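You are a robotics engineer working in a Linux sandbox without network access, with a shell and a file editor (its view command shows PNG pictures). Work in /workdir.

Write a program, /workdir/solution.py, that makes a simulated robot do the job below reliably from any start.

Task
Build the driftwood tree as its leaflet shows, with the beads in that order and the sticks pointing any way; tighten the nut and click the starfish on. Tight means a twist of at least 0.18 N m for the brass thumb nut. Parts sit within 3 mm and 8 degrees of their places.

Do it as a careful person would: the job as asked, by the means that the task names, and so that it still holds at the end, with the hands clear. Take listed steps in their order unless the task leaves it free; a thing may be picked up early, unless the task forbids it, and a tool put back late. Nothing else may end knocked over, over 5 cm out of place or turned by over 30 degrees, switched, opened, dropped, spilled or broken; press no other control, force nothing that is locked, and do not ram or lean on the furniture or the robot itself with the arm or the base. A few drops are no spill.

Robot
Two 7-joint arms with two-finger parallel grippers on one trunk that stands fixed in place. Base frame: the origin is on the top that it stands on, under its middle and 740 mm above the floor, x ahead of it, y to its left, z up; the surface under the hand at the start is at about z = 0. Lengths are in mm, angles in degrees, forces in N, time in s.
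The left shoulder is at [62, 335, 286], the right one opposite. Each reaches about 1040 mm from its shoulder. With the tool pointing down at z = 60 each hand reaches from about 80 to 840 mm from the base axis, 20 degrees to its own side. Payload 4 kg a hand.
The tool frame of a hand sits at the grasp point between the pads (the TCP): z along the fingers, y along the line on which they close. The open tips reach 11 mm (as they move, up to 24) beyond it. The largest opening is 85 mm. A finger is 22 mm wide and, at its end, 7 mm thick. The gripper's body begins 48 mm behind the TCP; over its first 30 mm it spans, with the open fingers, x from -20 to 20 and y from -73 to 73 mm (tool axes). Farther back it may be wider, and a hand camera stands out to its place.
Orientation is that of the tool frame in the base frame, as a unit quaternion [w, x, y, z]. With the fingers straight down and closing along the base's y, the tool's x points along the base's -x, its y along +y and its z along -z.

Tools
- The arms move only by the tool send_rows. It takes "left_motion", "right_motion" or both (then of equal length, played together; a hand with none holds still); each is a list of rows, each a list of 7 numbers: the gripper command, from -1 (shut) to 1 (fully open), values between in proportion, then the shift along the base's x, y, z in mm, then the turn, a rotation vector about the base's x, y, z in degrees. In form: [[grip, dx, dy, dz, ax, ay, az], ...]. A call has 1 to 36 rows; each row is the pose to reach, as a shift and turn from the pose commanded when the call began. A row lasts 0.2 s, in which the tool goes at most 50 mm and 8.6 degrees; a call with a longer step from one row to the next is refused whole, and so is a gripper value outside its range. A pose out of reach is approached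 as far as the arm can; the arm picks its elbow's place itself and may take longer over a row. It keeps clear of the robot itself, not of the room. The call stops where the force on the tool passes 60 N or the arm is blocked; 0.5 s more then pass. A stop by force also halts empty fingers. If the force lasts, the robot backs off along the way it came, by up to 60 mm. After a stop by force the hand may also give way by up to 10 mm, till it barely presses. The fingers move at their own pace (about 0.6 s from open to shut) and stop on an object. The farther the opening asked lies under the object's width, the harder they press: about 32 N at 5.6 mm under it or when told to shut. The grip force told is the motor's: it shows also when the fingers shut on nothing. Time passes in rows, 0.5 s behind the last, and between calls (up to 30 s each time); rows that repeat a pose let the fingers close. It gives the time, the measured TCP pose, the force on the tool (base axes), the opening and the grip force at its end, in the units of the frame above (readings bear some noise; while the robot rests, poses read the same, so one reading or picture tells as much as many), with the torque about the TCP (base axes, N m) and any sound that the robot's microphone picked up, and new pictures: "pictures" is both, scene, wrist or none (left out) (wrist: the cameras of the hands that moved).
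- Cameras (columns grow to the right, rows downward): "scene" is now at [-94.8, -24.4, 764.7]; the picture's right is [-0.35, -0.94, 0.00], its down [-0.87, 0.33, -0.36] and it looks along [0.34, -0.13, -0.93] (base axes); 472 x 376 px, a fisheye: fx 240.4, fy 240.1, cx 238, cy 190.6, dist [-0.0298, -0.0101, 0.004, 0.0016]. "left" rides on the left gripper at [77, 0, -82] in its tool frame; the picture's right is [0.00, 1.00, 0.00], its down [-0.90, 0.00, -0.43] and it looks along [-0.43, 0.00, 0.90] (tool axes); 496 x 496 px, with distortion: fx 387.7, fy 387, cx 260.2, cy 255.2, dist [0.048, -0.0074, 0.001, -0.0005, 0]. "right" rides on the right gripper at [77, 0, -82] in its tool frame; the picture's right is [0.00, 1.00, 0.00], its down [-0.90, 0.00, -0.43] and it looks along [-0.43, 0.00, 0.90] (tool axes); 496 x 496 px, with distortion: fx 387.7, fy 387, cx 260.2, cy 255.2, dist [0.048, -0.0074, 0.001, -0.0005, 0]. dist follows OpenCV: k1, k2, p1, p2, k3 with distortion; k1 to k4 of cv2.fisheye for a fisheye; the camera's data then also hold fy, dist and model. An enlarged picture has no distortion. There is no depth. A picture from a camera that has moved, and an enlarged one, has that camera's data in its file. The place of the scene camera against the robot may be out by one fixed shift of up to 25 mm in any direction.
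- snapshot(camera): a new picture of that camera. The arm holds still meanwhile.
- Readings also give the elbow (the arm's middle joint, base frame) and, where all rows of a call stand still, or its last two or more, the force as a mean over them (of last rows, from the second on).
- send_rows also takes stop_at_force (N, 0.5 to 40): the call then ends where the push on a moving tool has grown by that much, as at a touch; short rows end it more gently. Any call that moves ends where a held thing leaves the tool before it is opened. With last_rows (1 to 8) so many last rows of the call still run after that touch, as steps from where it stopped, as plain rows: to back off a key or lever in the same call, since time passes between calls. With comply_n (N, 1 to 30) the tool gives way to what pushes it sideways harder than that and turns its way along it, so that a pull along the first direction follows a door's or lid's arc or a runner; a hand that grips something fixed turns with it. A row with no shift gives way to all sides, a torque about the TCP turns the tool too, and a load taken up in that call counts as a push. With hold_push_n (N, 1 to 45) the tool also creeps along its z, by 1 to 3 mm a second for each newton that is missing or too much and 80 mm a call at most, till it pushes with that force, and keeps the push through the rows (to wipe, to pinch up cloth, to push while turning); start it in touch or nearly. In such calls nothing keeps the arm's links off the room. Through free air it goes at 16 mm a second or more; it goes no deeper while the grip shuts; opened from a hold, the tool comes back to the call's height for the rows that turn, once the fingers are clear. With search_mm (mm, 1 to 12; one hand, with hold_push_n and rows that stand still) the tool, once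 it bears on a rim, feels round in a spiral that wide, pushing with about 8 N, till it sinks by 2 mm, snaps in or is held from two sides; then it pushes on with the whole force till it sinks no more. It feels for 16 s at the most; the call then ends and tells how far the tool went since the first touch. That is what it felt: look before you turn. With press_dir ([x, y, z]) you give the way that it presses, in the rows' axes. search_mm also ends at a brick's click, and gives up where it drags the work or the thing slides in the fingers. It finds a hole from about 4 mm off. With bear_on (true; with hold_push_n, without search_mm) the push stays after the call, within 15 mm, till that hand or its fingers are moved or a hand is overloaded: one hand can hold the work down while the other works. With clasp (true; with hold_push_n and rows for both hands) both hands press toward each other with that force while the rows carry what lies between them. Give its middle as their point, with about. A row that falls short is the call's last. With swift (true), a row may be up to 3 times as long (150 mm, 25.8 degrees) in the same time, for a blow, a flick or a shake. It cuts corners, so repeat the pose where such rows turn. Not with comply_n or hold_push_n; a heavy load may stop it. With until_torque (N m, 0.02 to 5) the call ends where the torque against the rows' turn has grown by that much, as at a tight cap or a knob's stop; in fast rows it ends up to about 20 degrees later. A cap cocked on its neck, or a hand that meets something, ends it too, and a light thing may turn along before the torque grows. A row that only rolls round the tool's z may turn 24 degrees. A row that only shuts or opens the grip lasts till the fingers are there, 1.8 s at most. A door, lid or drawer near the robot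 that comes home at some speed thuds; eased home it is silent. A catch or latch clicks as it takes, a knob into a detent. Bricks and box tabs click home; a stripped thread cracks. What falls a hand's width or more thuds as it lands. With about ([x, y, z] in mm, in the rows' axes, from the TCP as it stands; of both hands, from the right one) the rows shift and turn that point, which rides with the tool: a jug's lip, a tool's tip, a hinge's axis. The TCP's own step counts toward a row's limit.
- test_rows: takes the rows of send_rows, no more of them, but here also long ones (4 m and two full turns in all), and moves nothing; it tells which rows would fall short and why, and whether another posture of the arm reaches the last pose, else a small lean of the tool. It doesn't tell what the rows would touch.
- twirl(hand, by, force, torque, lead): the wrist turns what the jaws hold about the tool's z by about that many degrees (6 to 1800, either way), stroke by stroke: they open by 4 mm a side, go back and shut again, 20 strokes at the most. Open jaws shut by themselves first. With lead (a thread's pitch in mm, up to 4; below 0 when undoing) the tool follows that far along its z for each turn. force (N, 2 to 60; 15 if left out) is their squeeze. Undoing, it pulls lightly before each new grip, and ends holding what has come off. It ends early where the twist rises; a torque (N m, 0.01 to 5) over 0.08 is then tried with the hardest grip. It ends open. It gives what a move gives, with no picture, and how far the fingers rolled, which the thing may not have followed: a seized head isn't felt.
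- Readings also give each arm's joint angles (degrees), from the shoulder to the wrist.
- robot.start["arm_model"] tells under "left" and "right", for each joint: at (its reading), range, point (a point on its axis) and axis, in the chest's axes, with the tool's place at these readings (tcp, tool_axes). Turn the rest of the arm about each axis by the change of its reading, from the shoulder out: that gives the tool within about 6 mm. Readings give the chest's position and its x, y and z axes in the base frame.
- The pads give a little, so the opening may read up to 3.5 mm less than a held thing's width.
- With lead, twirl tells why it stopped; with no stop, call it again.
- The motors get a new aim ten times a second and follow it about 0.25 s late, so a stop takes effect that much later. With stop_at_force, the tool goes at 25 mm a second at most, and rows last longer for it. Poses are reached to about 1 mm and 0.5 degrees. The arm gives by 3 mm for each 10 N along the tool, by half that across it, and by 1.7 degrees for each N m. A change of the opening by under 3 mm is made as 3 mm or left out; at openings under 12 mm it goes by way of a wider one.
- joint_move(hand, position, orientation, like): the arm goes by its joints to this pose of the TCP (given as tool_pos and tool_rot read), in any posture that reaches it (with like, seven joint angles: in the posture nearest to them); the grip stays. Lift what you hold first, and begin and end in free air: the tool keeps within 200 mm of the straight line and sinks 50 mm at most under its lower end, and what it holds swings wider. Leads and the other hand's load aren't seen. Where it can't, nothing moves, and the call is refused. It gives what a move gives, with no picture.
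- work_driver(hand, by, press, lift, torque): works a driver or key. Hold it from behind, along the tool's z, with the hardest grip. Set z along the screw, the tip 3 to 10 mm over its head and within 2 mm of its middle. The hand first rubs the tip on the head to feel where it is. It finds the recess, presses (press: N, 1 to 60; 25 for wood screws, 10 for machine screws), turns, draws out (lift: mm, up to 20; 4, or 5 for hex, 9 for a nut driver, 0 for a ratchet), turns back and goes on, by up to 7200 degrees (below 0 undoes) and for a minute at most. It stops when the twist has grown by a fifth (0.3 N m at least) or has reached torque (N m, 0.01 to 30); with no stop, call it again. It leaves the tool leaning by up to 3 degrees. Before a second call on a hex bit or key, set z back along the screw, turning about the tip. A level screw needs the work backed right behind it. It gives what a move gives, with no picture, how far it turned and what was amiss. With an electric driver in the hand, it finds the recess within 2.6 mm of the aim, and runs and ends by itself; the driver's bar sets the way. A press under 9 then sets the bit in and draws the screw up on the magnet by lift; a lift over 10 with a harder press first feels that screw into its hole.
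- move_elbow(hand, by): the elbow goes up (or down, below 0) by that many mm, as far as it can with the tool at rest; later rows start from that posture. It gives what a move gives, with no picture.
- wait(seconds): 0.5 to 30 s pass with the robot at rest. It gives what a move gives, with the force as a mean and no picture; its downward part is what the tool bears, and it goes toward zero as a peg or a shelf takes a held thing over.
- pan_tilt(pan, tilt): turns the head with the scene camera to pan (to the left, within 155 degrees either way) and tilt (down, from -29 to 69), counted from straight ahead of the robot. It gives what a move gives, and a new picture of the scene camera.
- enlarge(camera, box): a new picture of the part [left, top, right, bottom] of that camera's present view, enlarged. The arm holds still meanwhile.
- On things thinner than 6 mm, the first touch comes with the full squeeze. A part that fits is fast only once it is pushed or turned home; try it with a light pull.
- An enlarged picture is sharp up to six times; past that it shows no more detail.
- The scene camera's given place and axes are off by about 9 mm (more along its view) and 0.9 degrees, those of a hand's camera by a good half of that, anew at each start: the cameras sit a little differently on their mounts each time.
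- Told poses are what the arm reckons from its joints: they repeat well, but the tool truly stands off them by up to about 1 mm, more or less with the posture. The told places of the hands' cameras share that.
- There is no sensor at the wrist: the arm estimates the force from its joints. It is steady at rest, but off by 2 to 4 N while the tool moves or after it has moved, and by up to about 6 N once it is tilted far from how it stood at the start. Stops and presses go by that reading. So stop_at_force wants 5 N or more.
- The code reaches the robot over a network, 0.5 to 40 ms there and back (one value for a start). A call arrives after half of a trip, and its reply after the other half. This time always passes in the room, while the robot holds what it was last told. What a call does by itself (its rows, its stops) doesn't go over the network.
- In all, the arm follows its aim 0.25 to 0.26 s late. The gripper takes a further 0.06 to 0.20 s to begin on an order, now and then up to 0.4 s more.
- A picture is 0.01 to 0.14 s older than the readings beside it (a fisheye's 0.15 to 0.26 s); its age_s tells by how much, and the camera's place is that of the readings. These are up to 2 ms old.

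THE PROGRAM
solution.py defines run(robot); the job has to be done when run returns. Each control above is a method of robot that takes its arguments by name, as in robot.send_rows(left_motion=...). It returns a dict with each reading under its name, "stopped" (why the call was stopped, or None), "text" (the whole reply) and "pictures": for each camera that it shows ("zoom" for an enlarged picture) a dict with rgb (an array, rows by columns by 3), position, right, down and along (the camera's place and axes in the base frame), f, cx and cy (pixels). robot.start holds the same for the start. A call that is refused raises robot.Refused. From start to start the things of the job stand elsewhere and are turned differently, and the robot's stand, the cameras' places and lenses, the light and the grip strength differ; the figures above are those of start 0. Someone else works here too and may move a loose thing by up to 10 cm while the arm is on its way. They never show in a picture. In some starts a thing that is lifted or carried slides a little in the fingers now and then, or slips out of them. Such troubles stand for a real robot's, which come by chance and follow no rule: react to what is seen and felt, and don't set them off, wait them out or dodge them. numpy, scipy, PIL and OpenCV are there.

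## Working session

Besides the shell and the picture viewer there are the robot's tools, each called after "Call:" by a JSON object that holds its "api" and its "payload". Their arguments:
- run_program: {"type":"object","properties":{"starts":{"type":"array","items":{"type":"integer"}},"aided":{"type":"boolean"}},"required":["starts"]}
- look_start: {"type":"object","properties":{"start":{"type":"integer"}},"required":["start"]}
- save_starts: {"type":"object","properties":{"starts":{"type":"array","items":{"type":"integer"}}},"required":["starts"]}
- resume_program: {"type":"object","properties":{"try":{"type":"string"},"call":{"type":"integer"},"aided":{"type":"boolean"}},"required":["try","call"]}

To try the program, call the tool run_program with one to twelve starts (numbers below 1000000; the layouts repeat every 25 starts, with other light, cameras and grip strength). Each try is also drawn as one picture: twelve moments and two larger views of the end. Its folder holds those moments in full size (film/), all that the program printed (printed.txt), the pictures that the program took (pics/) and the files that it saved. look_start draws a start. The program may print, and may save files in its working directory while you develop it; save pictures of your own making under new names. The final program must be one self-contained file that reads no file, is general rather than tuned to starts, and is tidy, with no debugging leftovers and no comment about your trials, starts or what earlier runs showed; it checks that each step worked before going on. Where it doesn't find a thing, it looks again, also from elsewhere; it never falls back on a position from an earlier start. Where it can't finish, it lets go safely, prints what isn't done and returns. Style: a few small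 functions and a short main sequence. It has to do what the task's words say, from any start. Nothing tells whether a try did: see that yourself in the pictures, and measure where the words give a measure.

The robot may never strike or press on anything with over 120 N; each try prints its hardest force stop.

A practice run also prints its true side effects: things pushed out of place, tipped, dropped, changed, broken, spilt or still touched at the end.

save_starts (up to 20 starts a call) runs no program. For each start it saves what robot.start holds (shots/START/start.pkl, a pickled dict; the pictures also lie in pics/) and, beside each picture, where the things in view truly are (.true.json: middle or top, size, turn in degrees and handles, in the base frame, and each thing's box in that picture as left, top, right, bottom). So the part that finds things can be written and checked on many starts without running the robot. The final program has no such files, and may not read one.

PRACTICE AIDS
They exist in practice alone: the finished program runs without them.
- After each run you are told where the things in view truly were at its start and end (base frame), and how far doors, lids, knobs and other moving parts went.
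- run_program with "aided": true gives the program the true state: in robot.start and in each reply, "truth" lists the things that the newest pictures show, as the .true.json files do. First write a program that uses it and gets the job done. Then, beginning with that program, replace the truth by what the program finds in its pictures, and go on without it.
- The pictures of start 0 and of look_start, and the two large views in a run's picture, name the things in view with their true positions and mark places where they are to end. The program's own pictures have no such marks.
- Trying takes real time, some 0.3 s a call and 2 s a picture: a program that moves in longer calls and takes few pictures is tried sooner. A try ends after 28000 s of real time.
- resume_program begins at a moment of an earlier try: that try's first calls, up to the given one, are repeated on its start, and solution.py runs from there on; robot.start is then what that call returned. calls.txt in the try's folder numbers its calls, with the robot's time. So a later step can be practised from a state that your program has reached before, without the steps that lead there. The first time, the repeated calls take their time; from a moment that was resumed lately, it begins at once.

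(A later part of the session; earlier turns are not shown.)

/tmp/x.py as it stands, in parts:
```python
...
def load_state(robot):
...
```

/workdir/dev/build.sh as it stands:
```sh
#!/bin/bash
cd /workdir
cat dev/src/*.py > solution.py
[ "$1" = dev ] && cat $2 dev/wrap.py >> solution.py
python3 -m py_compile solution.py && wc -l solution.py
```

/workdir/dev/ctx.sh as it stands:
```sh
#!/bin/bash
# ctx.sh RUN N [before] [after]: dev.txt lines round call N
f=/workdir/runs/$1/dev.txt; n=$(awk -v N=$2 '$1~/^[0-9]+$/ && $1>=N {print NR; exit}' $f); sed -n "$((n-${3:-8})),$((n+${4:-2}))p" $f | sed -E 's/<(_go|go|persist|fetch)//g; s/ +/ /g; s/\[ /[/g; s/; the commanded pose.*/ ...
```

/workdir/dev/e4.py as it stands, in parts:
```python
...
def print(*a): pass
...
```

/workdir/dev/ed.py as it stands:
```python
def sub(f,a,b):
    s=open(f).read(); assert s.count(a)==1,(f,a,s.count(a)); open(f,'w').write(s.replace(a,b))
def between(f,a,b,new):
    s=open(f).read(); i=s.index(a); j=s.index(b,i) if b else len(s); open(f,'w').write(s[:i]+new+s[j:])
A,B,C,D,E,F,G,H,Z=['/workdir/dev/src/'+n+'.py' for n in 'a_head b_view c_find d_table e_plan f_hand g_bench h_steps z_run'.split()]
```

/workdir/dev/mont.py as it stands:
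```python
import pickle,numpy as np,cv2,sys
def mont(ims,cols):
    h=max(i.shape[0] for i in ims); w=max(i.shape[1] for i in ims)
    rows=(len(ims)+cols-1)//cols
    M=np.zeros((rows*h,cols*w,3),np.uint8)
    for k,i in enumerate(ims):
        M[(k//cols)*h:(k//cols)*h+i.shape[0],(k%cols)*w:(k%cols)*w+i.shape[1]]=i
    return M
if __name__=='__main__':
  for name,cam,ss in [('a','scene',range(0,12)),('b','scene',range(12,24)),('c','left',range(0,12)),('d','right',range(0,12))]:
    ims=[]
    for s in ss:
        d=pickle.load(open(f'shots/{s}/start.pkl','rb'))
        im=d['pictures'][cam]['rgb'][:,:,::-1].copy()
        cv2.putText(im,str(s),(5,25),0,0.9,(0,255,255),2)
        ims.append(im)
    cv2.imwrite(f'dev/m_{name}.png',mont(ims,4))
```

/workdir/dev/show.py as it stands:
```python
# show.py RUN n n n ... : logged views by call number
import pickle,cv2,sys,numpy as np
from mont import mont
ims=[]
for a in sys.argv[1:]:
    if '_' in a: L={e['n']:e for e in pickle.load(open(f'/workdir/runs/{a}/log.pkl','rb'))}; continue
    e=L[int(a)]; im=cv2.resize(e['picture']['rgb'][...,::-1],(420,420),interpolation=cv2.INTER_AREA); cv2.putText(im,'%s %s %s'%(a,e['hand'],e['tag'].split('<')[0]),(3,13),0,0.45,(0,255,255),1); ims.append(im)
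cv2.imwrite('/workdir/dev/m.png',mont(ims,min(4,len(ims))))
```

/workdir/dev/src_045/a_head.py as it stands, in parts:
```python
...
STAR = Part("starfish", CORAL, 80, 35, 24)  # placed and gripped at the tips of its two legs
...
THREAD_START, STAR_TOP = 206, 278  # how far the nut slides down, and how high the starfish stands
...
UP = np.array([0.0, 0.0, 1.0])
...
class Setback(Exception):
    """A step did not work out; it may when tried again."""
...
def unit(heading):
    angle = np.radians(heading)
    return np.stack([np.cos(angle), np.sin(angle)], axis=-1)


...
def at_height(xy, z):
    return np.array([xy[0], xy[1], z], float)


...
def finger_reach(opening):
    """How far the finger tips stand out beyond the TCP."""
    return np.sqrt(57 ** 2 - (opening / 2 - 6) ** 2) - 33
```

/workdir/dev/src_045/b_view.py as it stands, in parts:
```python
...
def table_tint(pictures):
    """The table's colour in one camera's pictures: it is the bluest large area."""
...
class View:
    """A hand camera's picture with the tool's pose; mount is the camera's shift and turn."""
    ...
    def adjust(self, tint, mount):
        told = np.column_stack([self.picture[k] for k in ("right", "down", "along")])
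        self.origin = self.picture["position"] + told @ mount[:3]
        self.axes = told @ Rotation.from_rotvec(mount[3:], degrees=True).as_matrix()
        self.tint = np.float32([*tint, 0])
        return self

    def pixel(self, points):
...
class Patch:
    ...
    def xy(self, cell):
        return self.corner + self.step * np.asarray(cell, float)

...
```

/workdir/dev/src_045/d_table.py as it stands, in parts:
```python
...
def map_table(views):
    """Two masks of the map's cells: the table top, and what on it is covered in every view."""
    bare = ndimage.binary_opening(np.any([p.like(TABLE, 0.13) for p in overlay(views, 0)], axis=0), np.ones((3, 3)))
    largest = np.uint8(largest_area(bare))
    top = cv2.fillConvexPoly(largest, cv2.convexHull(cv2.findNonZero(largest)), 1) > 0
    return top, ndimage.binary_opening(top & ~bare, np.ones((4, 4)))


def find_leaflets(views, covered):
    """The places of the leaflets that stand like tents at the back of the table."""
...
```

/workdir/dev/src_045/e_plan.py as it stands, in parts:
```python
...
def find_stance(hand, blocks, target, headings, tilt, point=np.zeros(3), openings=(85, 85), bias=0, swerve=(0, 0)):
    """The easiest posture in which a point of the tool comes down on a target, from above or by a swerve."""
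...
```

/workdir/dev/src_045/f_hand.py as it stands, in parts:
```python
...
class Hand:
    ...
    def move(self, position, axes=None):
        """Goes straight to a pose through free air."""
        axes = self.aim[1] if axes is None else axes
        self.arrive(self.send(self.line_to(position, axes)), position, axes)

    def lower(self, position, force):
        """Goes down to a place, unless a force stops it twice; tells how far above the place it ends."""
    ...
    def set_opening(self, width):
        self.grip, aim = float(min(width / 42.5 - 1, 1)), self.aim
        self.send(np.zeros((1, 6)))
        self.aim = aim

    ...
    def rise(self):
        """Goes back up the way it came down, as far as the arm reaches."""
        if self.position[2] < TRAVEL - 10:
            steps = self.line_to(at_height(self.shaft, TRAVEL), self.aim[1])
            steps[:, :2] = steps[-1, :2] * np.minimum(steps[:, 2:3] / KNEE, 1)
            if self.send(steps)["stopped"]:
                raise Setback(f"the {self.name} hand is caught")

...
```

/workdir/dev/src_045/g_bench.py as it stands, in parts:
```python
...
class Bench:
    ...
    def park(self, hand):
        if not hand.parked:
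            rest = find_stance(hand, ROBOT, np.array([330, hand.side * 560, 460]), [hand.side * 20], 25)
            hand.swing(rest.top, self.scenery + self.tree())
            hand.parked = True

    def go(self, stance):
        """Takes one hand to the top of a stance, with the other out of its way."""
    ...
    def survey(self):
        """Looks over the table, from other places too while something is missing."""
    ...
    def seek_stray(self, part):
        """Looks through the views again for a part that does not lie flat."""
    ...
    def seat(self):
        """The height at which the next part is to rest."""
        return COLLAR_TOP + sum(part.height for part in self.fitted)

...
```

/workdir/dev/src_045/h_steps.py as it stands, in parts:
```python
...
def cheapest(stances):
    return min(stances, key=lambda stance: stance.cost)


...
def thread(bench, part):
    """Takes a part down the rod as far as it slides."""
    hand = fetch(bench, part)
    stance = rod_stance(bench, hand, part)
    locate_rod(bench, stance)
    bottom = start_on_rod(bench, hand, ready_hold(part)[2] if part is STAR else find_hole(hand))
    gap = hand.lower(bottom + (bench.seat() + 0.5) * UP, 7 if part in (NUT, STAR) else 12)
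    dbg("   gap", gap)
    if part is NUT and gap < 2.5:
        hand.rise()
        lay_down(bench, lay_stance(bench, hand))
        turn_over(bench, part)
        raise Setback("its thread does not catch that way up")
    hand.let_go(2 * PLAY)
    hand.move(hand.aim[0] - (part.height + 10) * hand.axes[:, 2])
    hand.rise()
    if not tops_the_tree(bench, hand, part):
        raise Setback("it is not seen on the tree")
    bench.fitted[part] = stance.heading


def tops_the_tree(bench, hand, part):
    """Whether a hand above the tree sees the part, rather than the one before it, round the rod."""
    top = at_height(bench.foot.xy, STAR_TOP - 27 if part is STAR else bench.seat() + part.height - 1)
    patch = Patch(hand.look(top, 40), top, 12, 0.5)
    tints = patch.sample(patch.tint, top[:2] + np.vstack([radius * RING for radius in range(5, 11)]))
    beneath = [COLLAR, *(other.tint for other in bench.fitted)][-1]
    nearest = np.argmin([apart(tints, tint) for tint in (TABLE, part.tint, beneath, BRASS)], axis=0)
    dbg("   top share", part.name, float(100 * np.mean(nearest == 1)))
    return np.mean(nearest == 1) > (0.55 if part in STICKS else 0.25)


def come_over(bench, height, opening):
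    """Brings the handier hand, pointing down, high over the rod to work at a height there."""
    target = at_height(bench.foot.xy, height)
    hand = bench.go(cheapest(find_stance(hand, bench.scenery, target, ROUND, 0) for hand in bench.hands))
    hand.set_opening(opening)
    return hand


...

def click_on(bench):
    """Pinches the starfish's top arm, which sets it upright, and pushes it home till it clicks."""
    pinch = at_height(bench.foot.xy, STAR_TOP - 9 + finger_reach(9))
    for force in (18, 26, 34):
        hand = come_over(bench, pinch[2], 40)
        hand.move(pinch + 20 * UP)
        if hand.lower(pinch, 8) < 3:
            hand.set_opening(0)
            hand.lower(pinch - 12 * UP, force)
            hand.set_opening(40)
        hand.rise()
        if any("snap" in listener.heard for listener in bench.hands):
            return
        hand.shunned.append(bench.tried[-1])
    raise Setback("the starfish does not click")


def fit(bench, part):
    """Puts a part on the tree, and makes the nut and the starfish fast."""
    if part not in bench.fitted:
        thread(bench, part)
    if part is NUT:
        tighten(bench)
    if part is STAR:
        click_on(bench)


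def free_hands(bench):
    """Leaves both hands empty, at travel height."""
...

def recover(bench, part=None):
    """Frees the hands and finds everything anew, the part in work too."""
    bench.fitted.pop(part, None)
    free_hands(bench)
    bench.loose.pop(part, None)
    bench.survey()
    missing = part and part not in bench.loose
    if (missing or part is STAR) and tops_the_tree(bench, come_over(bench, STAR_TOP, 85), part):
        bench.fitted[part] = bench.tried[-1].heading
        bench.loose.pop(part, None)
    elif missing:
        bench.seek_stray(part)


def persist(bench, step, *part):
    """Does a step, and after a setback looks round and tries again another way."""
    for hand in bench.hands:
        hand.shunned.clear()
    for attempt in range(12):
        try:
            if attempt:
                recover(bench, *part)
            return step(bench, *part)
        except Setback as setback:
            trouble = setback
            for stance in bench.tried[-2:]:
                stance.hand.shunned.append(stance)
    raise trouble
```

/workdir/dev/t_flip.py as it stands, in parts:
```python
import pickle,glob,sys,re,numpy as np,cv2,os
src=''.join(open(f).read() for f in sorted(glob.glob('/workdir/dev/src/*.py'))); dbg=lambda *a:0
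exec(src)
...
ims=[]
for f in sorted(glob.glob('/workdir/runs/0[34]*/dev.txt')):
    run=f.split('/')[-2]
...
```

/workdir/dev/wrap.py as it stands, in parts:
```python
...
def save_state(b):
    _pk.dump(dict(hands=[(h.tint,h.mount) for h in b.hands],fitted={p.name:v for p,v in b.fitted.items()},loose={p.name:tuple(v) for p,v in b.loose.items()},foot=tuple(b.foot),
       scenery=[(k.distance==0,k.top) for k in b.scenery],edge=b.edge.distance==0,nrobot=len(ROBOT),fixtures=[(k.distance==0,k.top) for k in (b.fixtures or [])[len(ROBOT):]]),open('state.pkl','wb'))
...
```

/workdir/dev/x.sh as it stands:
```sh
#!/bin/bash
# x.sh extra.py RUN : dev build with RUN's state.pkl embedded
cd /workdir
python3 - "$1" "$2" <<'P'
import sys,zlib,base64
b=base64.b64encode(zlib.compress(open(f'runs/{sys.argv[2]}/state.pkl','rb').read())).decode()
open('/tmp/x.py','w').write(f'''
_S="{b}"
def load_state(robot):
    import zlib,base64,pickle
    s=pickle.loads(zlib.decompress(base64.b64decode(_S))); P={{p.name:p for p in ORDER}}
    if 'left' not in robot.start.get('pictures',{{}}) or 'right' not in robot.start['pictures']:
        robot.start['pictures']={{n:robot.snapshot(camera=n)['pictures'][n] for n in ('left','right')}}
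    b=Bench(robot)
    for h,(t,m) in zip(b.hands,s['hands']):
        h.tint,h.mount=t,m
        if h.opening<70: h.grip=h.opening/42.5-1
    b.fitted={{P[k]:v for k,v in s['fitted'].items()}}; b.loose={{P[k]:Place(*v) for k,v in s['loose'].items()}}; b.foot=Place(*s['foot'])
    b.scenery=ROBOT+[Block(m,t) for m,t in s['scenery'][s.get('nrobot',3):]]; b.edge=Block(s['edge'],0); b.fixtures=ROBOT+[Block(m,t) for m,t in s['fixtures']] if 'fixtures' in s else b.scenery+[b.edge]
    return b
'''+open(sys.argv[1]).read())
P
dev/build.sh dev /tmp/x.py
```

View /workdir/dev/m.png

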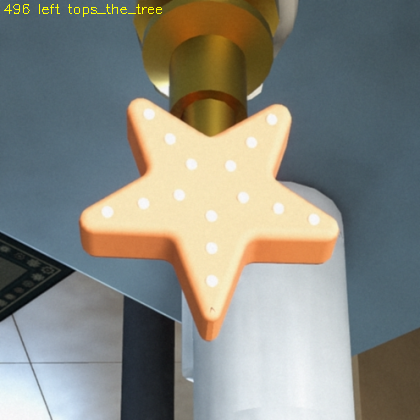

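```bash
cd /workdir; W=140 dev/ctx.sh 045_start509 435 9 1; echo;  W=140 dev/ctx.sh 045_start509 471 8 1; echo; W=140 dev/ctx.sh 045_start509 607 6 1; W=140 dev/ctx.sh 045_start509 685 6 1; cd dev; python3 show.py 045_start509 431 467
```

```text
 stance right cost 13.4 head 351.2 tilt 41 [267.4 126.3 26.2] [61 33 -51 77 61 102 -118]
425 l hop<swing<park [329.7 560. 460.4] w 52.0 F [0. 1.8 -0.3] q [-49 -10 2 93 -13 76 32] 
426 r hop<swing<pick [267.3 127. 360. ] w 56.1 F [-0.1 1.6 -3.8] q [63 33 -46 76 59 100 -116] 
427 r set_opening<pick<thread<fit [267.4 126.5 360.1] w 84.7 F [0.1 0.6 -3. ] q [63 32 -46 76 59 99 -116] 
428 r move<pick<thread<fit [267.7 126.8 176.1] w 84.7 F [0.6 -0.7 -3.7] q [64 45 -42 94 67 84 -139] 
430 r move<pick<thread<fit [266.9 127. 71.1] w 84.7 F [1. 2.8 -3.1] q [67 56 -37 97 74 78 -150] 
432 r set_opening<pick<thread<fit [267.2 126.9 71.5] w 41.5 F [0.9 2.7 -3.2] q [67 55 -37 97 74 78 -150] 
433 r move<pick<thread<fit [267.8 126.5 48. ] w 41.5 F [-0.6 1.8 -3.3] q [67 58 -36 97 75 76 -152] 
434 r lower<pick<thread<fit [267. 127.2 36.2] w 41.5 F [0. 3.2 -2.9] q [67 60 -36 97 76 76 -154] R1 TOUCH
435 r lower<pick<thread<fit [267.1 127.3 36.2] w 41.5 F [1. 3.4 -2.2] q [68 59 -36 97 76 76 -153] R1 TOUCH
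 SETBACK the fingers met something

 stance right cost 4.0 head 351.1 tilt 41 [267.6 127.3 26.2] [61 33 -51 76 61 102 -118]
462 r hop<swing<pick [267.8 127.7 359.8] w 85.3 F [-0.6 3.2 -3.5] q [63 33 -46 76 60 100 -116] 
463 r set_opening<pick<thread<fit [267.6 127.9 359.9] w 85.3 F [-0.6 3.2 -3.5] q [63 33 -46 76 60 100 -116] 
464 r move<pick<thread<fit [267.8 128.1 175.8] w 85.3 F [0.1 1.5 -0.8] q [64 45 -42 93 67 84 -139] 
466 r move<pick<thread<fit [267.3 126.7 71. ] w 85.3 F [0.3 1.7 -2.5] q [66 56 -38 97 74 78 -150] 
468 r set_opening<pick<thread<fit [267.4 126.8 71.4] w 41.5 F [0.6 1.7 -2.6] q [66 56 -38 97 74 78 -150] 
469 r move<pick<thread<fit [267.4 126.6 48.1] w 41.5 F [0.9 1.4 -2.6] q [67 58 -36 97 76 76 -152] 
470 r lower<pick<thread<fit [267. 127. 37.8] w 41.5 F [0.2 2.1 -2.4] q [68 59 -35 97 76 76 -154] R1 TOUCH
471 r lower<pick<thread<fit [267.4 127. 37.9] w 41.5 F [-1.4 2. -1.8] q [68 59 -35 97 76 76 -153] R1 TOUCH
 SETBACK the fingers met something

603 r move<pick<thread<fit [531.2 -339. 42.2] w 41.1 F [2. 1.4 -3. ] q [12 42 20 101 -21 40 140] 
604 r lower<pick<thread<fit [530.7 -338.5 24.7] w 41.1 F [2.4 0.4 -3.1] q [11 44 19 102 -22 37 140] 
605 r set_opening<pick<thread<fit [530.8 -338.4 24.7] w 26.9 F [2.3 0.5 -2.8] q [11 44 19 102 -22 37 140] 
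606 r rise<pick<thread<fit [529.2 -340. 360.4] w 26.9 F [0.6 1.1 -1.4] q [15 22 26 70 -10 89 130] 
 stance right cost 0.2 head 180.0 tilt 0 [337.6 28.8 224.8] [53 20 0 72 0 88 127]
 SETBACK it slipped out of the fingers
607 r hop<swing<locate_rod [432.2 -64.7 359.2] w 0.0 F [1.2 -0.1 -2.6] q [40 20 6 72 -2 88 128] heard: thud | stopped (right hand): the held
608 r set_opening<let_go<free_hands<recover [432.4 -64.7 359.2] w 16.0 F [1.3 0. -2.6] q [40 20 6 72 -2 88 128] 
681 l set_opening<pick<thread<fit [328.8 -206.5 26.3] w 33.3 F [2.8 1.3 0.5] q [40 56 -22 81 -6 40 82] 
682 l rise<pick<thread<fit [328.4 -205.3 359.6] w 33.3 F [3.1 1.5 -0.7] q [42 38 -24 50 -7 86 69] 
 stance left cost 1.2 head 285.0 tilt 23 [438.9 294.2 26.7] [40 12 64 95 -33 85 103]
683 l hop<swing<come_down [429.6 -66.5 340.7] w 33.3 F [1.2 0.9 -0.3] q [41 29 3 63 -15 85 80] 
684 l hop<swing<come_down [476.4 132.6 351.7] w 33.3 F [0.9 1.7 0.3] q [41 19 36 79 -24 85 92] 
 SETBACK it slipped out of the fingers
685 l hop<swing<come_down [446.6 275.4 361. ] w 0.0 F [2.4 1.3 -0.1] q [38 10 57 93 -30 84 100] heard: thud | stopped (left hand): the held 
686 l set_opening<let_go<free_hands<recover [447.4 274.3 360.3] w 16.0 F [1.8 1.2 -0.7] q [38 10 57 93 -30 84 100] 
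```

View /workdir/dev/m.png

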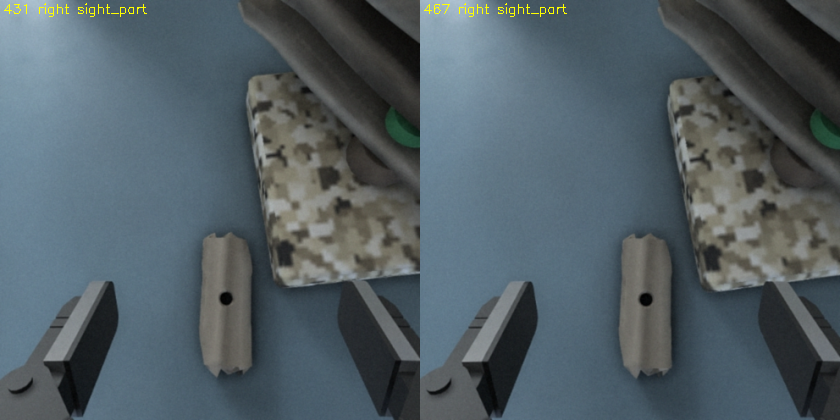

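```bash
cd /workdir; cat > dev/edit1.py <<'E'
from ed import *
between(H,'def click_on(bench):','def fit(bench, part):','''def press_star(bench, force):
    """Pinches the starfish's top arm, which sets it upright, and pushes it down the rod; tells whether it is there."""
    pinch = at_height(bench.foot.xy, STAR_TOP - 9 + finger_reach(9))
    hand = come_over(bench, pinch[2], 40)
    hand.shunned.append(bench.tried[-1])
    hand.move(pinch + 20 * UP)
    if hand.lower(pinch, 8) < 3:
        hand.set_opening(0)
    felt = hand.opening > 1.5
    if felt and hand.opening < 20:
        hand.lower(pinch - 12 * UP, force)
    hand.set_opening(40)
    hand.rise()
    return felt


def click_on(bench):
    """Presses the starfish home, harder and from another side each time, till it clicks."""
    for force in (18, 26, 34):
        if not press_star(bench, force):
            raise Setback("it is not felt on the rod")
        if any("snap" in hand.heard for hand in bench.hands):
            return
    raise Setback("it does not click")


''')
sub(H,'''    if not tops_the_tree(bench, hand, part):
        raise''','''    if part is not STAR and not tops_the_tree(bench, hand, part):
        raise''')
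sub(H,'STAR_TOP - 27 if part is STAR else bench.seat() + part.height - 1','bench.seat() + part.height - 1')
between(H,'def recover(bench, part=None):','def persist(','''def is_on_tree(bench, part):
    """Whether a part that got out of hand is on the rod; there, the starfish may be taken for one on the table."""
    if part is STAR:
        return press_star(bench, 18)
    return part not in bench.loose and tops_the_tree(bench, come_over(bench, STAR_TOP, 85), part)


def recover(bench, part=None):
    """Frees the hands and finds everything anew, the part in work too."""
    bench.fitted.pop(part, None)
    free_hands(bench)
    bench.loose.pop(part, None)
    bench.survey()
    if part and is_on_tree(bench, part):
        bench.fitted[part] = bench.tried[-1].heading
        bench.loose.pop(part, None)
    elif part and part not in bench.loose:
        bench.seek_stray(part)


''')
E
python3 dev/edit1.py; cat > dev/e_click.py <<'E'
def run(robot):
    b=load_state(robot); b.fitted.pop(STAR,None)
    for h in b.hands: h.rise()
    recover(b,STAR); print('on tree',STAR in b.fitted, STAR in b.loose)
    try: persist(b,fit,STAR)
    except Setback as e: print('Stopped',e)
    persist(b,withdraw); save_state(b)
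E
dev/x.sh dev/e_click.py 045_start509
```

```text
1307 solution.py
```

Call:
{"api": "resume_program", "payload": {"try": "045_start509", "call": 686}}

```text
start 509: the program ran to its end; ended at 1568 s after 90 calls; force stops 0; side effects: none; picture: runs/046_start509/film.png
truly, at the start (base frame, mm): stone foot middle [333.0, 3.0, 114.0], turned -92.0 degrees; longest driftwood stick middle [444.0, 217.0, 8.0], turned 77.0 degrees; green sea glass bead middle [440.0, -126.0, 6.0], turned 174.0 degrees; long driftwood stick middle [193.0, -225.0, 8.0], turned 85.0 degrees; blue sea glass bead middle [406.0, -343.0, 6.0], turned -167.0 degrees; longish driftwood stick middle [220.0, 290.0, 8.0], turned 47.0 degrees; white sea glass bead middle [401.0, -232.0, 6.0], turned 108.0 degrees; shortish driftwood stick middle [522.0, -280.0, 8.0], turned -139.0 degrees; brown sea glass bead middle [333.0, -135.0, 6.0], turned 79.0 degrees; short driftwood stick middle [184.0, -31.0, 8.0], turned 72.0 degrees; shortest driftwood stick middle [275.0, 126.0, 8.0], turned 169.0 degrees; brass thumb nut middle [452.0, 25.0, 6.0], turned 10.0 degrees; starfish topper middle [315.0, -222.0, 8.0], turned -39.0 degrees; driftwood tree leaflet middle [631.0, 10.0, 133.0], turned -90.0 degrees
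truly, at the end (base frame, mm): stone foot middle [332.0, 31.0, 114.0], turned -90.0 degrees; longest driftwood stick middle [333.0, 32.0, 52.0], turned 33.0 degrees; long driftwood stick middle [333.0, 31.0, 80.0], turned -147.0 degrees; longish driftwood stick middle [333.0, 32.0, 108.0], turned 32.0 degrees; shortish driftwood stick middle [332.0, 33.0, 136.0], turned -31.0 degrees; short driftwood stick middle [331.0, 32.0, 164.0], turned 152.0 degrees; shortest driftwood stick middle [332.0, 33.0, 192.0], turned 106.0 degrees; brass thumb nut middle [332.0, 31.0, 205.0], turned -70.0 degrees; starfish topper middle [332.0, 31.0, 247.0], turned -15.0 degrees; palm trunk middle [260.0, 545.0, 37.0], turned -90.0 degrees; palm trunk middle [260.0, 485.0, 37.0], turned -90.0 degrees; palm crown middle [350.0, 519.0, 15.0], turned -90.0 degrees
on tree False True
```

```bash
cd /workdir; grep "press_star" runs/046_start509/dev.txt | sed -E 's/ +/ /g; s/q \[[^]]*\]//' | cut -c1-140; dev/x.sh dev/e_click.py 045_start508
```

```text
29 l set_opening<come_over<press_star<is_on_tree<recover t 1469.5 [333.7 29.6 359.8] w 40.5 F [1.5 0.1 0. ]  
30 l move<press_star<is_on_tree<recover t 1470.4 [333.3 30.7 312.6] w 40.5 F [0.5 0.7 1. ]  
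31 l lower<press_star<is_on_tree<recover t 1471.7 [333.8 30.7 292.7] w 40.5 F [1.9 1. 1.1]  
32 l set_opening<press_star<is_on_tree<recover t 1472.8 [333.8 30.7 292.7] w 0.0 F [1.9 1. 1.1]  
33 l set_opening<press_star<is_on_tree<recover t 1474.0 [333.8 30.7 292.7] w 40.1 F [1.9 1. 1.1]  
34 l rise<press_star<is_on_tree<recover t 1475.1 [333.3 30.3 360. ] w 40.1 F [ 1.6 1.7 -0.3]  
79 r set_opening<come_over<press_star<click_on<fit t 1553.8 [333.4 30.4 360.2] w 40.5 F [ 1.8 -0.5 -1.7]  
80 r move<press_star<click_on<fit<persist t 1554.7 [333.7 30.2 313. ] w 40.5 F [ 1.4 1.1 -0.3]  
81 r lower<press_star<click_on<fit<persist t 1556.0 [333.6 29.9 292.9] w 40.5 F [ 1.7 0. -1.1]  
82 r set_opening<press_star<click_on<fit<persist t 1557.1 [333.4 30.1 293.2] w 5.1 F [ 1. 1. -0.6]  
83 r lower<press_star<click_on<fit<persist t 1558.4 [332.7 30.7 292. ] w 5.1 F [-1.4 0.5 -1. ]  heard: snap | stopped in row 1 (right hand):
84 r lower<press_star<click_on<fit<persist t 1559.7 [332.7 30.6 292. ] w 4.8 F [-0.2 0.7 -0.8]  stopped in row 1 (right hand): the force on 
85 r set_opening<press_star<click_on<fit<persist t 1560.8 [333.7 30.4 291.9] w 40.1 F [ 1.5 1.9 -0.8]  
86 r rise<press_star<click_on<fit<persist t 1561.9 [333.5 29.4 359.9] w 40.1 F [ 1.2 1.9 -1.3]  
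1307 solution.py
```

Call:
{"api": "resume_program", "payload": {"try": "045_start508", "call": 496}}

```text
start 508: the program ran to its end; ended at 1109 s after 48 calls; force stops 0; side effects: none; picture: runs/047_start508/film.png
truly, at the start (base frame, mm): stone foot middle [280.0, -57.0, 114.0], turned -115.0 degrees; longest driftwood stick middle [490.0, 166.0, 8.0], turned -171.0 degrees; green sea glass bead middle [491.0, -211.0, 6.0], turned 10.0 degrees; long driftwood stick middle [268.0, -277.0, 8.0], turned -92.0 degrees; blue sea glass bead middle [261.0, -409.0, 6.0], turned -115.0 degrees; longish driftwood stick middle [174.0, 126.0, 8.0], turned -111.0 degrees; white sea glass bead middle [374.0, -258.0, 6.0], turned 149.0 degrees; shortish driftwood stick middle [156.0, -284.0, 8.0], turned -85.0 degrees; brown sea glass bead middle [424.0, -268.0, 6.0], turned 56.0 degrees; short driftwood stick middle [283.0, 208.0, 8.0], turned 75.0 degrees; teal sea glass bead middle [509.0, -377.0, 6.0], turned 0.0 degrees; shortest driftwood stick middle [425.0, -40.0, 8.0], turned -113.0 degrees; brass thumb nut middle [321.0, -258.0, 6.0], turned -125.0 degrees; starfish topper middle [433.0, -371.0, 8.0], turned 50.0 degrees; driftwood tree leaflet middle [635.0, -160.0, 133.0], turned -90.0 degrees
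truly, at the end (base frame, mm): stone foot middle [280.0, -57.0, 114.0], turned -115.0 degrees; longest driftwood stick middle [280.0, -57.0, 52.0], turned -45.0 degrees; long driftwood stick middle [281.0, -57.0, 80.0], turned -45.0 degrees; longish driftwood stick middle [280.0, -56.0, 108.0], turned 59.0 degrees; shortish driftwood stick middle [281.0, -57.0, 136.0], turned -120.0 degrees; short driftwood stick middle [279.0, -57.0, 164.0], turned -120.0 degrees; shortest driftwood stick middle [280.0, -57.0, 192.0], turned -136.0 degrees; starfish topper middle [280.0, -57.0, 247.0], turned -49.0 degrees; keeper cottage middle [270.0, 535.0, 19.0], turned -90.0 degrees
on tree True False
```

```bash
cd /workdir; cat dev/src/c_find.py dev/src/d_table.py; cat dev/show.py
```

```text
# ---------------------------------------------------------------- finding the parts

RING = unit(np.arange(0, 360, 30))


def dark_spots(patch):
    """Middles of spots of a hole's size that are darker than nearly all their rim."""
    light = patch.smooth(np.nan_to_num(patch.light), 1.2)
    rim = np.sort([ndimage.shift(light, -7.5 * way / patch.step, order=0) for way in RING], axis=0)
    contrast = np.where(patch.smooth(patch.seen, 2) > 0.98, rim[2] - light, 0)
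    peaks = (contrast > 0.3) & (contrast == ndimage.maximum_filter(contrast, int(9 / patch.step)))
    for cell in np.argwhere(peaks):
        around = patch.xy(cell) + patch.offsets(5.5)
        shade = patch.sample(light, around)
        weight = np.clip((shade.min() + np.median(shade[0])) / 2 - shade, 0, 0.15) + 1e-9
        yield (around * weight[..., None]).sum(axis=(0, 1)) / weight.sum()


def measure_stick(patch, hole):
    """The heading of the stick round a hole, and the length that each end in sight gives."""
    headings, steps = np.arange(0, 360, 3), np.arange(8, 130.0)
    rays = hole + unit(headings)[:, None] * steps[:, None]
    tints = patch.sample(patch.tint, rays)
    wood = ndimage.binary_closing(apart(tints, WOOD) < np.minimum(apart(tints, TABLE), 0.2), np.ones((1, 5)), border_value=1)
    runs = np.cumprod(wood, axis=1).sum(axis=1)
    spans = runs + np.roll(runs, len(runs) // 2) + 2 * steps[0]
    best = int(np.argmax(ndimage.gaussian_filter1d(spans.astype(float), 1, mode="wrap")))
    if spans[best] < 55 or not 20 < spans[(best + len(runs) // 4) % len(runs)] < 42:
        return None
    body = np.vstack([ray[:run] for ray, run in zip(rays, runs)]) - hole
    body = body[abs(body @ unit(headings[best] + 90)) < 20]
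    heading = bearing(np.linalg.eigh(body.T @ body)[1][:, 1])
    ridge = hole + np.outer(np.r_[-28:-7, 8:29], unit(heading))
    flanks = ridge + np.multiply.outer([[-27, -22, -17], [17, 22, 27]], unit(heading + 90))[:, :, None]
    free = patch.sample(patch.like(TABLE, 0.14), flanks).any(axis=1).mean(axis=1)
    if free.min() < 0.6 or not np.std(patch.sample(patch.light, ridge)) < 0.22:
        return None
    ends = [best, (best + len(runs) // 2) % len(runs)]
    beyond = [hole + np.outer(runs[end] + steps[0] + [6, 10], unit(headings[end])) for end in ends]
    clear = [patch.sample(patch.like(TABLE, 0.14), points).all() for points in beyond]
    return heading, 2 * (runs[ends][clear] + steps[0])


def tinted_like(part, tint):
    return apart(part.tint, tint) < 0.05 + 0.17 * np.hypot(*part.tint)


def name_part(patch, hole):
    """The part that a hole belongs to, its heading, and whether one end alone told its length."""
    rim = patch.sample(patch.colours, hole + 7.5 * RING)
    colour = np.median(rim, axis=0)
    tint, strength = colour[:2], np.hypot(*colour[:2])
    if not (apart(rim[:, :2], tint) < 0.08 + 0.2 * strength).sum() >= 9:
        return None
    stick = measure_stick(patch, hole) if apart(tint, WOOD) < 0.08 else None
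    if stick:
        heading, lengths = stick
        fitting = [s for s in STICKS if len(lengths) and np.ptp(lengths) < 30 and abs(s.length - lengths.mean()) < 13]
        return (fitting + [SOME_STICK])[0], heading, len(lengths) < 2
    around = patch.sample(patch.colours, hole + np.vstack([radius * RING for radius in range(17, 30, 3)]))
    part, table = min(BEADS + [NUT], key=lambda p: apart(p.tint, tint)), apart(around[:, :2], TABLE) < 0.14
    alike = apart(around * [1, 1, 0.3], colour * [1, 1, 0.3]) < 0.05 + 0.4 * strength
    joined = ~table & (alike | (apart(around[:, :2], CORAL) < 0.25))
    if table.mean() < 0.55 or joined.mean() > 0.09 or not tinted_like(part, tint):
        return None
    return (part, 0, False) if strength > 0.3 or colour[2] > np.median(around[table, 2]) + 0.25 else None


def find_star(patch):
    """The starfish's place, with the heading in which its socket points, if it is in sight."""
    labels, count = ndimage.label(ndimage.binary_fill_holes(patch.like(CORAL, 0.3)))
    brass = patch.xy(np.argwhere(patch.tint[..., 1] - 0.6 * patch.tint[..., 0] < -0.95)) if count else []
    for label in 1 + np.flatnonzero(abs(np.bincount(labels.ravel())[1:] * patch.step ** 2 - 1000) < 350):
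        cells = patch.xy(np.argwhere(labels == label))
        middle = cells.mean(axis=0)
        spokes, socket = (cells - middle) @ [1, 1j], brass[abs(apart(brass, middle) - 28) < 12]
        arms = (spokes ** 5 / np.maximum(abs(spokes), 1) ** 3).sum() / (abs(spokes) ** 2).sum()
        if abs(arms) > 0.2 and len(socket) * patch.step ** 2 > 40:
            rough = bearing(np.median(socket, axis=0) - middle)
            heading = rough + wrap(np.degrees(np.angle(arms)) / 5 + 180 - rough, 72)
            return Place(middle - STAR_MIDDLE * unit(heading), heading)
    return None


def find_parts(view, xy, half, step):
    """What lies on the table round xy: for each find the part, its place and whether it is in doubt."""
    patch = Patch(view, at_height(xy, 12), half, step)
    for hole in dark_spots(patch):
        named = name_part(patch, hole)
        if named:
            part, heading, doubt = named
            yield part, Place(view.slide(at_height(hole, patch.z), part.height - 1)[:2], heading), doubt
    star = find_star(patch)
    if star:
        yield STAR, star, False


def find_rod_tip(view, xy, half):
    """The middle of the rod's top near xy, or None: the round end of a brass bar of its width."""
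    patch = Patch(view, at_height(xy, ROD_TOP - 1), half, 0.15, fingers=True)
    off_hue = np.maximum(abs(patch.tint[..., 0] - 0.22) - 0.22, 0)
    brassy = np.nan_to_num(np.clip((-patch.tint[..., 1] - 2 * off_hue - 0.3) / 0.3, 0, 1))
    tail = view.slide(at_height(xy, ROD_TOP - 13), patch.z)[:2] - xy
    offsets = patch.offsets(12)
    along = offsets @ tail / (tail @ tail)
    off_axis = apart(offsets, np.clip(along, 0, 1)[..., None] * tail)
    edge, ahead = np.clip((ROD_RADIUS - off_axis) / patch.step + 0.5, 0, 1), along < 1
    rough, score = patch.peak(template_score(brassy, edge * ahead, (1 - edge) * ahead * (off_axis < 5)))
    return rough if score > 0.5 else None


def find_rings(view, centre, radii):
    """The middle of round edges of these radii near a point at their height, or None."""
    patch = Patch(view, centre, max(radii) + 9, 0.15, fingers=True)
    along_x, along_y = np.gradient(patch.smooth(np.nan_to_num(patch.colours), 0.2), patch.step, axis=(0, 1))
    edges, offsets = ((along_x + 1j * along_y) ** 2).sum(axis=2), patch.offsets(max(radii) + 1) @ [1, 1j]
    edges /= abs(edges) + 0.15 ** 2
    weight = sum(np.exp(-((abs(offsets) - radius) / 0.25) ** 2) for radius in radii)
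    kernel = weight * np.exp(2j * np.angle(offsets)) / weight.sum()
    xy, score = patch.peak(sum(cv2.filter2D(np.float32(side(edges)), -1, np.float32(side(kernel)))
                               for side in (np.real, np.imag)))
    return xy if score > 0.35 else None


# ---------------------------------------------------------------- finding the larger things

MAP_MIDDLE, MAP_HALF, MAP_STEP = np.array([400.0, -100.0]), 840, 3
MAP_CELLS = 2 * MAP_HALF // MAP_STEP + 1


def map_cells(xy):
    return np.clip(np.rint((xy - MAP_MIDDLE + MAP_HALF) / MAP_STEP), 0, MAP_CELLS - 1).astype(np.int32)


def map_mask(outline):
    return cv2.fillConvexPoly(np.zeros((MAP_CELLS,) * 2, np.uint8), map_cells(outline)[:, ::-1].copy(), 1) > 0


def overlay(views, z):
    return [Patch(view, at_height(MAP_MIDDLE, z), MAP_HALF, MAP_STEP) for view in views]


def match_shape(patch, layer, headings, shape):
    """Score and place of the best fit; shape(along, across) gives the masks inside and outside."""
    offsets, fits = patch.offsets(250), []
    for heading in headings:
        xy, score = patch.peak(template_score(layer, *shape(offsets @ unit(heading), offsets @ unit(heading + 90))))
        fits.append((score, Place(xy, heading)))
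    return max(fits, key=lambda fit: fit[0])


def find_foot(views):
    def square(along, across):
        out = np.maximum(abs(along), abs(across)) - FOOT_SIDE / 2
        return (out < 0) & (out > -35), (out > 3) & (out < 25)

    patches = overlay(views, FOOT_TOP)
    stone = sum(p.like(STONE, 0.15) for p in patches) / np.maximum(sum(p.seen for p in patches), 1)
    table = np.any([p.like(TABLE, 0.12) for p in patches], axis=0)
    score, place = match_shape(patches[0], np.where(table, 0, 0.5 + stone / 2), range(0, 90, 6), square)
    return place if score > 0.5 else None


def largest_area(mask):
    labels, _ = ndimage.label(mask)
    return labels == 1 + np.argmax(np.bincount(labels.ravel(), minlength=2)[1:])


def find_stray(views, part, known):
    """The place of something of a part's colour that is not known, such as that part on its edge."""
    patches = overlay(views, 15)
    votes = sum(tinted_like(part, p.tint) - 1.5 * p.like(TABLE, 0.12) - 0.25 * p.seen for p in patches)
    cells = patches[0].xy(np.argwhere(largest_area((votes > 1.2) & np.all([b.distance > 6 for b in known], axis=0))))
    if len(cells) * MAP_STEP ** 2 < part.length * part.width / 12:
        return None
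    return Place(cells.mean(axis=0), bearing(np.linalg.eigh(np.cov(cells.T))[1][:, 1]))


def map_table(views):
    """Two masks of the map's cells: the table top, and what on it is covered in every view."""
    bare = ndimage.binary_opening(np.any([p.like(TABLE, 0.13) for p in overlay(views, 0)], axis=0), np.ones((3, 3)))
    largest = np.uint8(largest_area(bare))
    top = cv2.fillConvexPoly(largest, cv2.convexHull(cv2.findNonZero(largest)), 1) > 0
    return top, ndimage.binary_opening(top & ~bare, np.ones((4, 4)))


def find_leaflets(views, covered):
    """The places of the leaflets that stand like tents at the back of the table."""
    def front_edge(along, across):
        out = np.maximum(-along, abs(across) - LEAFLET_WIDTH / 2)
        return (out < 0) & (along < 50), (out > 0) & (out < 20) & (along < 50)

    patch, rest, places = overlay(views[:1], 0)[0], np.uint8(covered), []
    while True:
        score, edge = match_shape(patch, rest, range(-30, 31, 2), front_edge)
        if score < 0.6:
            return places
        places.append(Place(edge.xy + unit(edge.heading) * (LEAFLET_DEPTH / 2 - 4), edge.heading))
        rest[map_mask(corners(*places[-1], 2 * LEAFLET_DEPTH, LEAFLET_WIDTH))] = 0
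# show.py RUN n n n ... : logged views by call number
import pickle,cv2,sys,numpy as np
from mont import mont
ims=[]
for a in sys.argv[1:]:
    if '_' in a: L={e['n']:e for e in pickle.load(open(f'/workdir/runs/{a}/log.pkl','rb'))}; continue
    e=L[int(a)]; im=cv2.resize(e['picture']['rgb'][...,::-1],(420,420),interpolation=cv2.INTER_AREA); cv2.putText(im,'%s %s %s'%(a,e['hand'],e['tag'].split('<')[0]),(3,13),0,0.45,(0,255,255),1); ims.append(im)
cv2.imwrite('/workdir/dev/m.png',mont(ims,min(4,len(ims))))
```

```bash
cd /workdir; cat > dev/t_leaf.py <<'E'
import pickle,glob,sys,re,cv2,numpy as np
sys.path.insert(0,'/workdir')
src=''.join(open(f).read() for f in sorted(glob.glob('/workdir/dev/src/*.py'))); exec(src)
from mont import mont
runs={}
for d in sorted(glob.glob('/workdir/runs/0[34]*')):
    n=int(d.split('start')[1])
    if int(d.split('/')[-1][:3]) in (33,36,37,42,45): runs[n%25]=d
ims=[]
for lay,d in sorted(runs.items()):
    L=[e for e in pickle.load(open(d+'/log.pkl','rb'))]
    V=[View(e['picture'],e['pose'],e['opening']) for e in L[:10]]
    for h in ('left','right'):
        t=table_tint([e['picture'] for e in L[:10] if e['hand']==h])
        for v,e in zip(V,L):
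            if e['hand']==h: v.adjust(t,np.zeros(6))
    top,cov=map_table(V); lf=min(find_leaflets(V,cov),key=lambda p:p.xy[1])
    u,s=np.meshgrid(np.linspace(210,-210,300),np.linspace(1,0,190))
    a,b=unit(lf.heading),unit(lf.heading+90)
    P=np.dstack([(lf.xy+u[...,None]*b+(s[...,None]-1)*96*a),s*265])
    best=None
    for v in V:
        px=v.pixel(P).astype(np.float32); ok=((px>0)&(px<495)).all(-1).mean()
        sc=ok*1000+np.ptp(px[...,1])
        if best is None or sc>best[0]: best=sc,px,v
    im=cv2.remap(best[2].picture['rgb'][...,::-1].copy(),best[1],None,cv2.INTER_CUBIC); cv2.putText(im,str(lay),(270,14),0,0.5,(0,0,255),2); ims.append(im)
print(len(ims)); cv2.imwrite('/workdir/dev/m.png',mont(ims,5))
E
cd dev; python3 t_leaf.py
```

```text
25
```

View /workdir/dev/m.png

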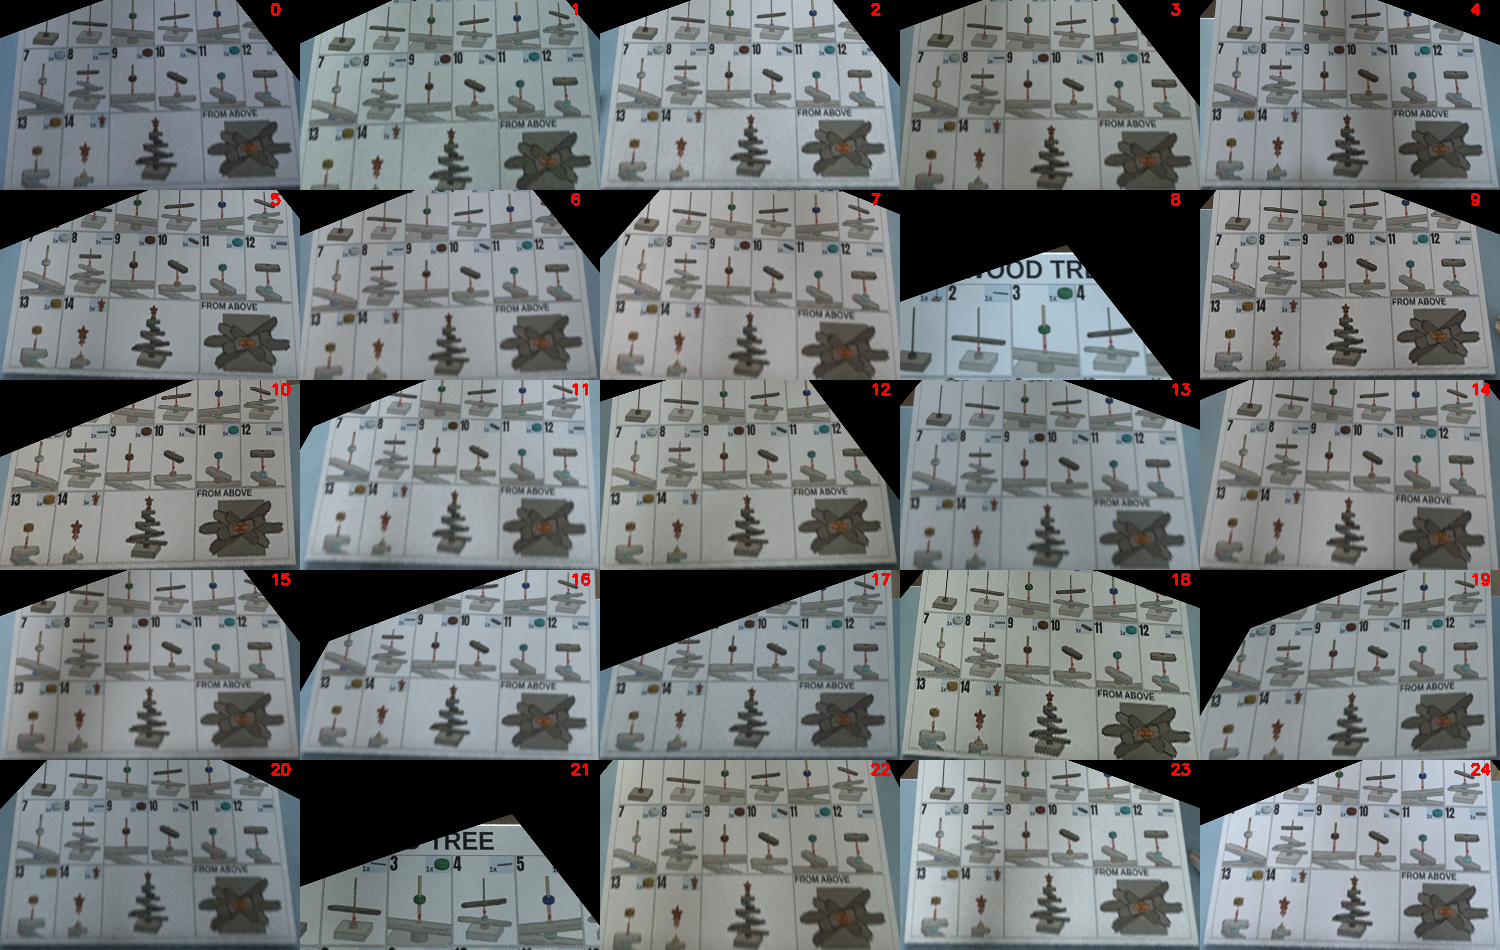

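```bash
cd /workdir/dev; sed -e 's/np.linspace(210,-210,300),np.linspace(1,0,190)/np.linspace(210,-230,1100),np.linspace(0.42,0,300)/; s/for lay,d in sorted(runs.items()):/for lay,d in [(k,runs[k]) for k in (2,18)]:/; s/mont(ims,5)/mont(ims,1)/' t_leaf.py > t_leaf2.py; python3 t_leaf2.py; ls /workdir/*.png /workdir/dev/*.png | head -30
```

```text
2
/workdir/dev/m.png
/workdir/dev/m2.png
/workdir/dev/m_a.png
/workdir/dev/m_b.png
/workdir/dev/m_c.png
/workdir/dev/m_d.pngls: cannot access '/workdir/*.png': No such file or directory
```

View /workdir/dev/m.png

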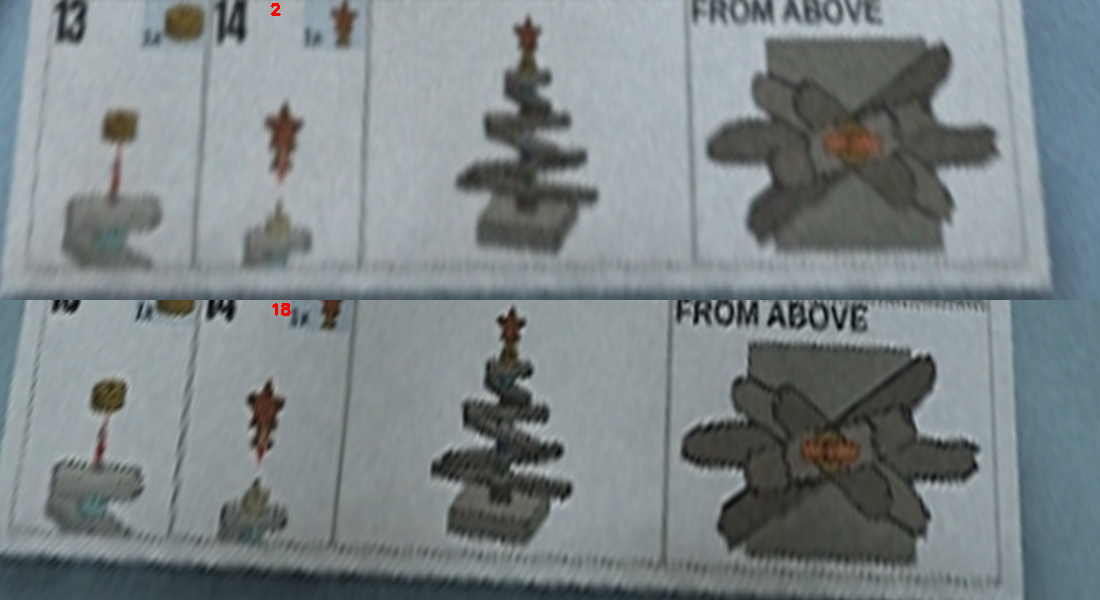

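```bash
cd /workdir
cat > dev/e_sq.py <<'E'
def tell(robot,tag):
    r=robot.snapshot(camera='scene')
    print(tag,[(t['centre'],t['yaw'],t['tilt']) for t in r['truth'] if 'starfish' in t['name'] or 'foot' in t['name']])
def over(bench,height,opening,heading):
    target = at_height(bench.foot.xy, height)
    hand = bench.go(cheapest(find_stance(hand, bench.scenery, target, [heading,heading+180], 0) for hand in bench.hands))
    hand.set_opening(opening); return hand
def pinch(robot,b,heading,force):
    p=at_height(b.foot.xy,250+finger_reach(9))
    hand=over(b,p[2],70,heading); hand.move(p+32*UP); g=hand.lower(p,8); hand.set_opening(0)
    print('heading',heading,'gap',round(g,1),'w',hand.opening,hand.force)
    if force:
        hand.lower(p-12*UP,force); print(' pushed',hand.position,hand.heard,hand.opening)
    hand.set_opening(70); hand.rise(); b.park(hand); tell(robot,' ')
def run(robot):
    b=load_state(robot); print(b.foot)
    for h in b.hands: h.rise()
    f=b.foot.heading
    for k,force in ((0,0),(90,0),(135,0),(170,0),(225,0),(270,18),(315,0)): pinch(robot,b,f+k,force)
E
dev/x.sh dev/e_sq.py 045_start508
```

```text
1319 solution.py
```

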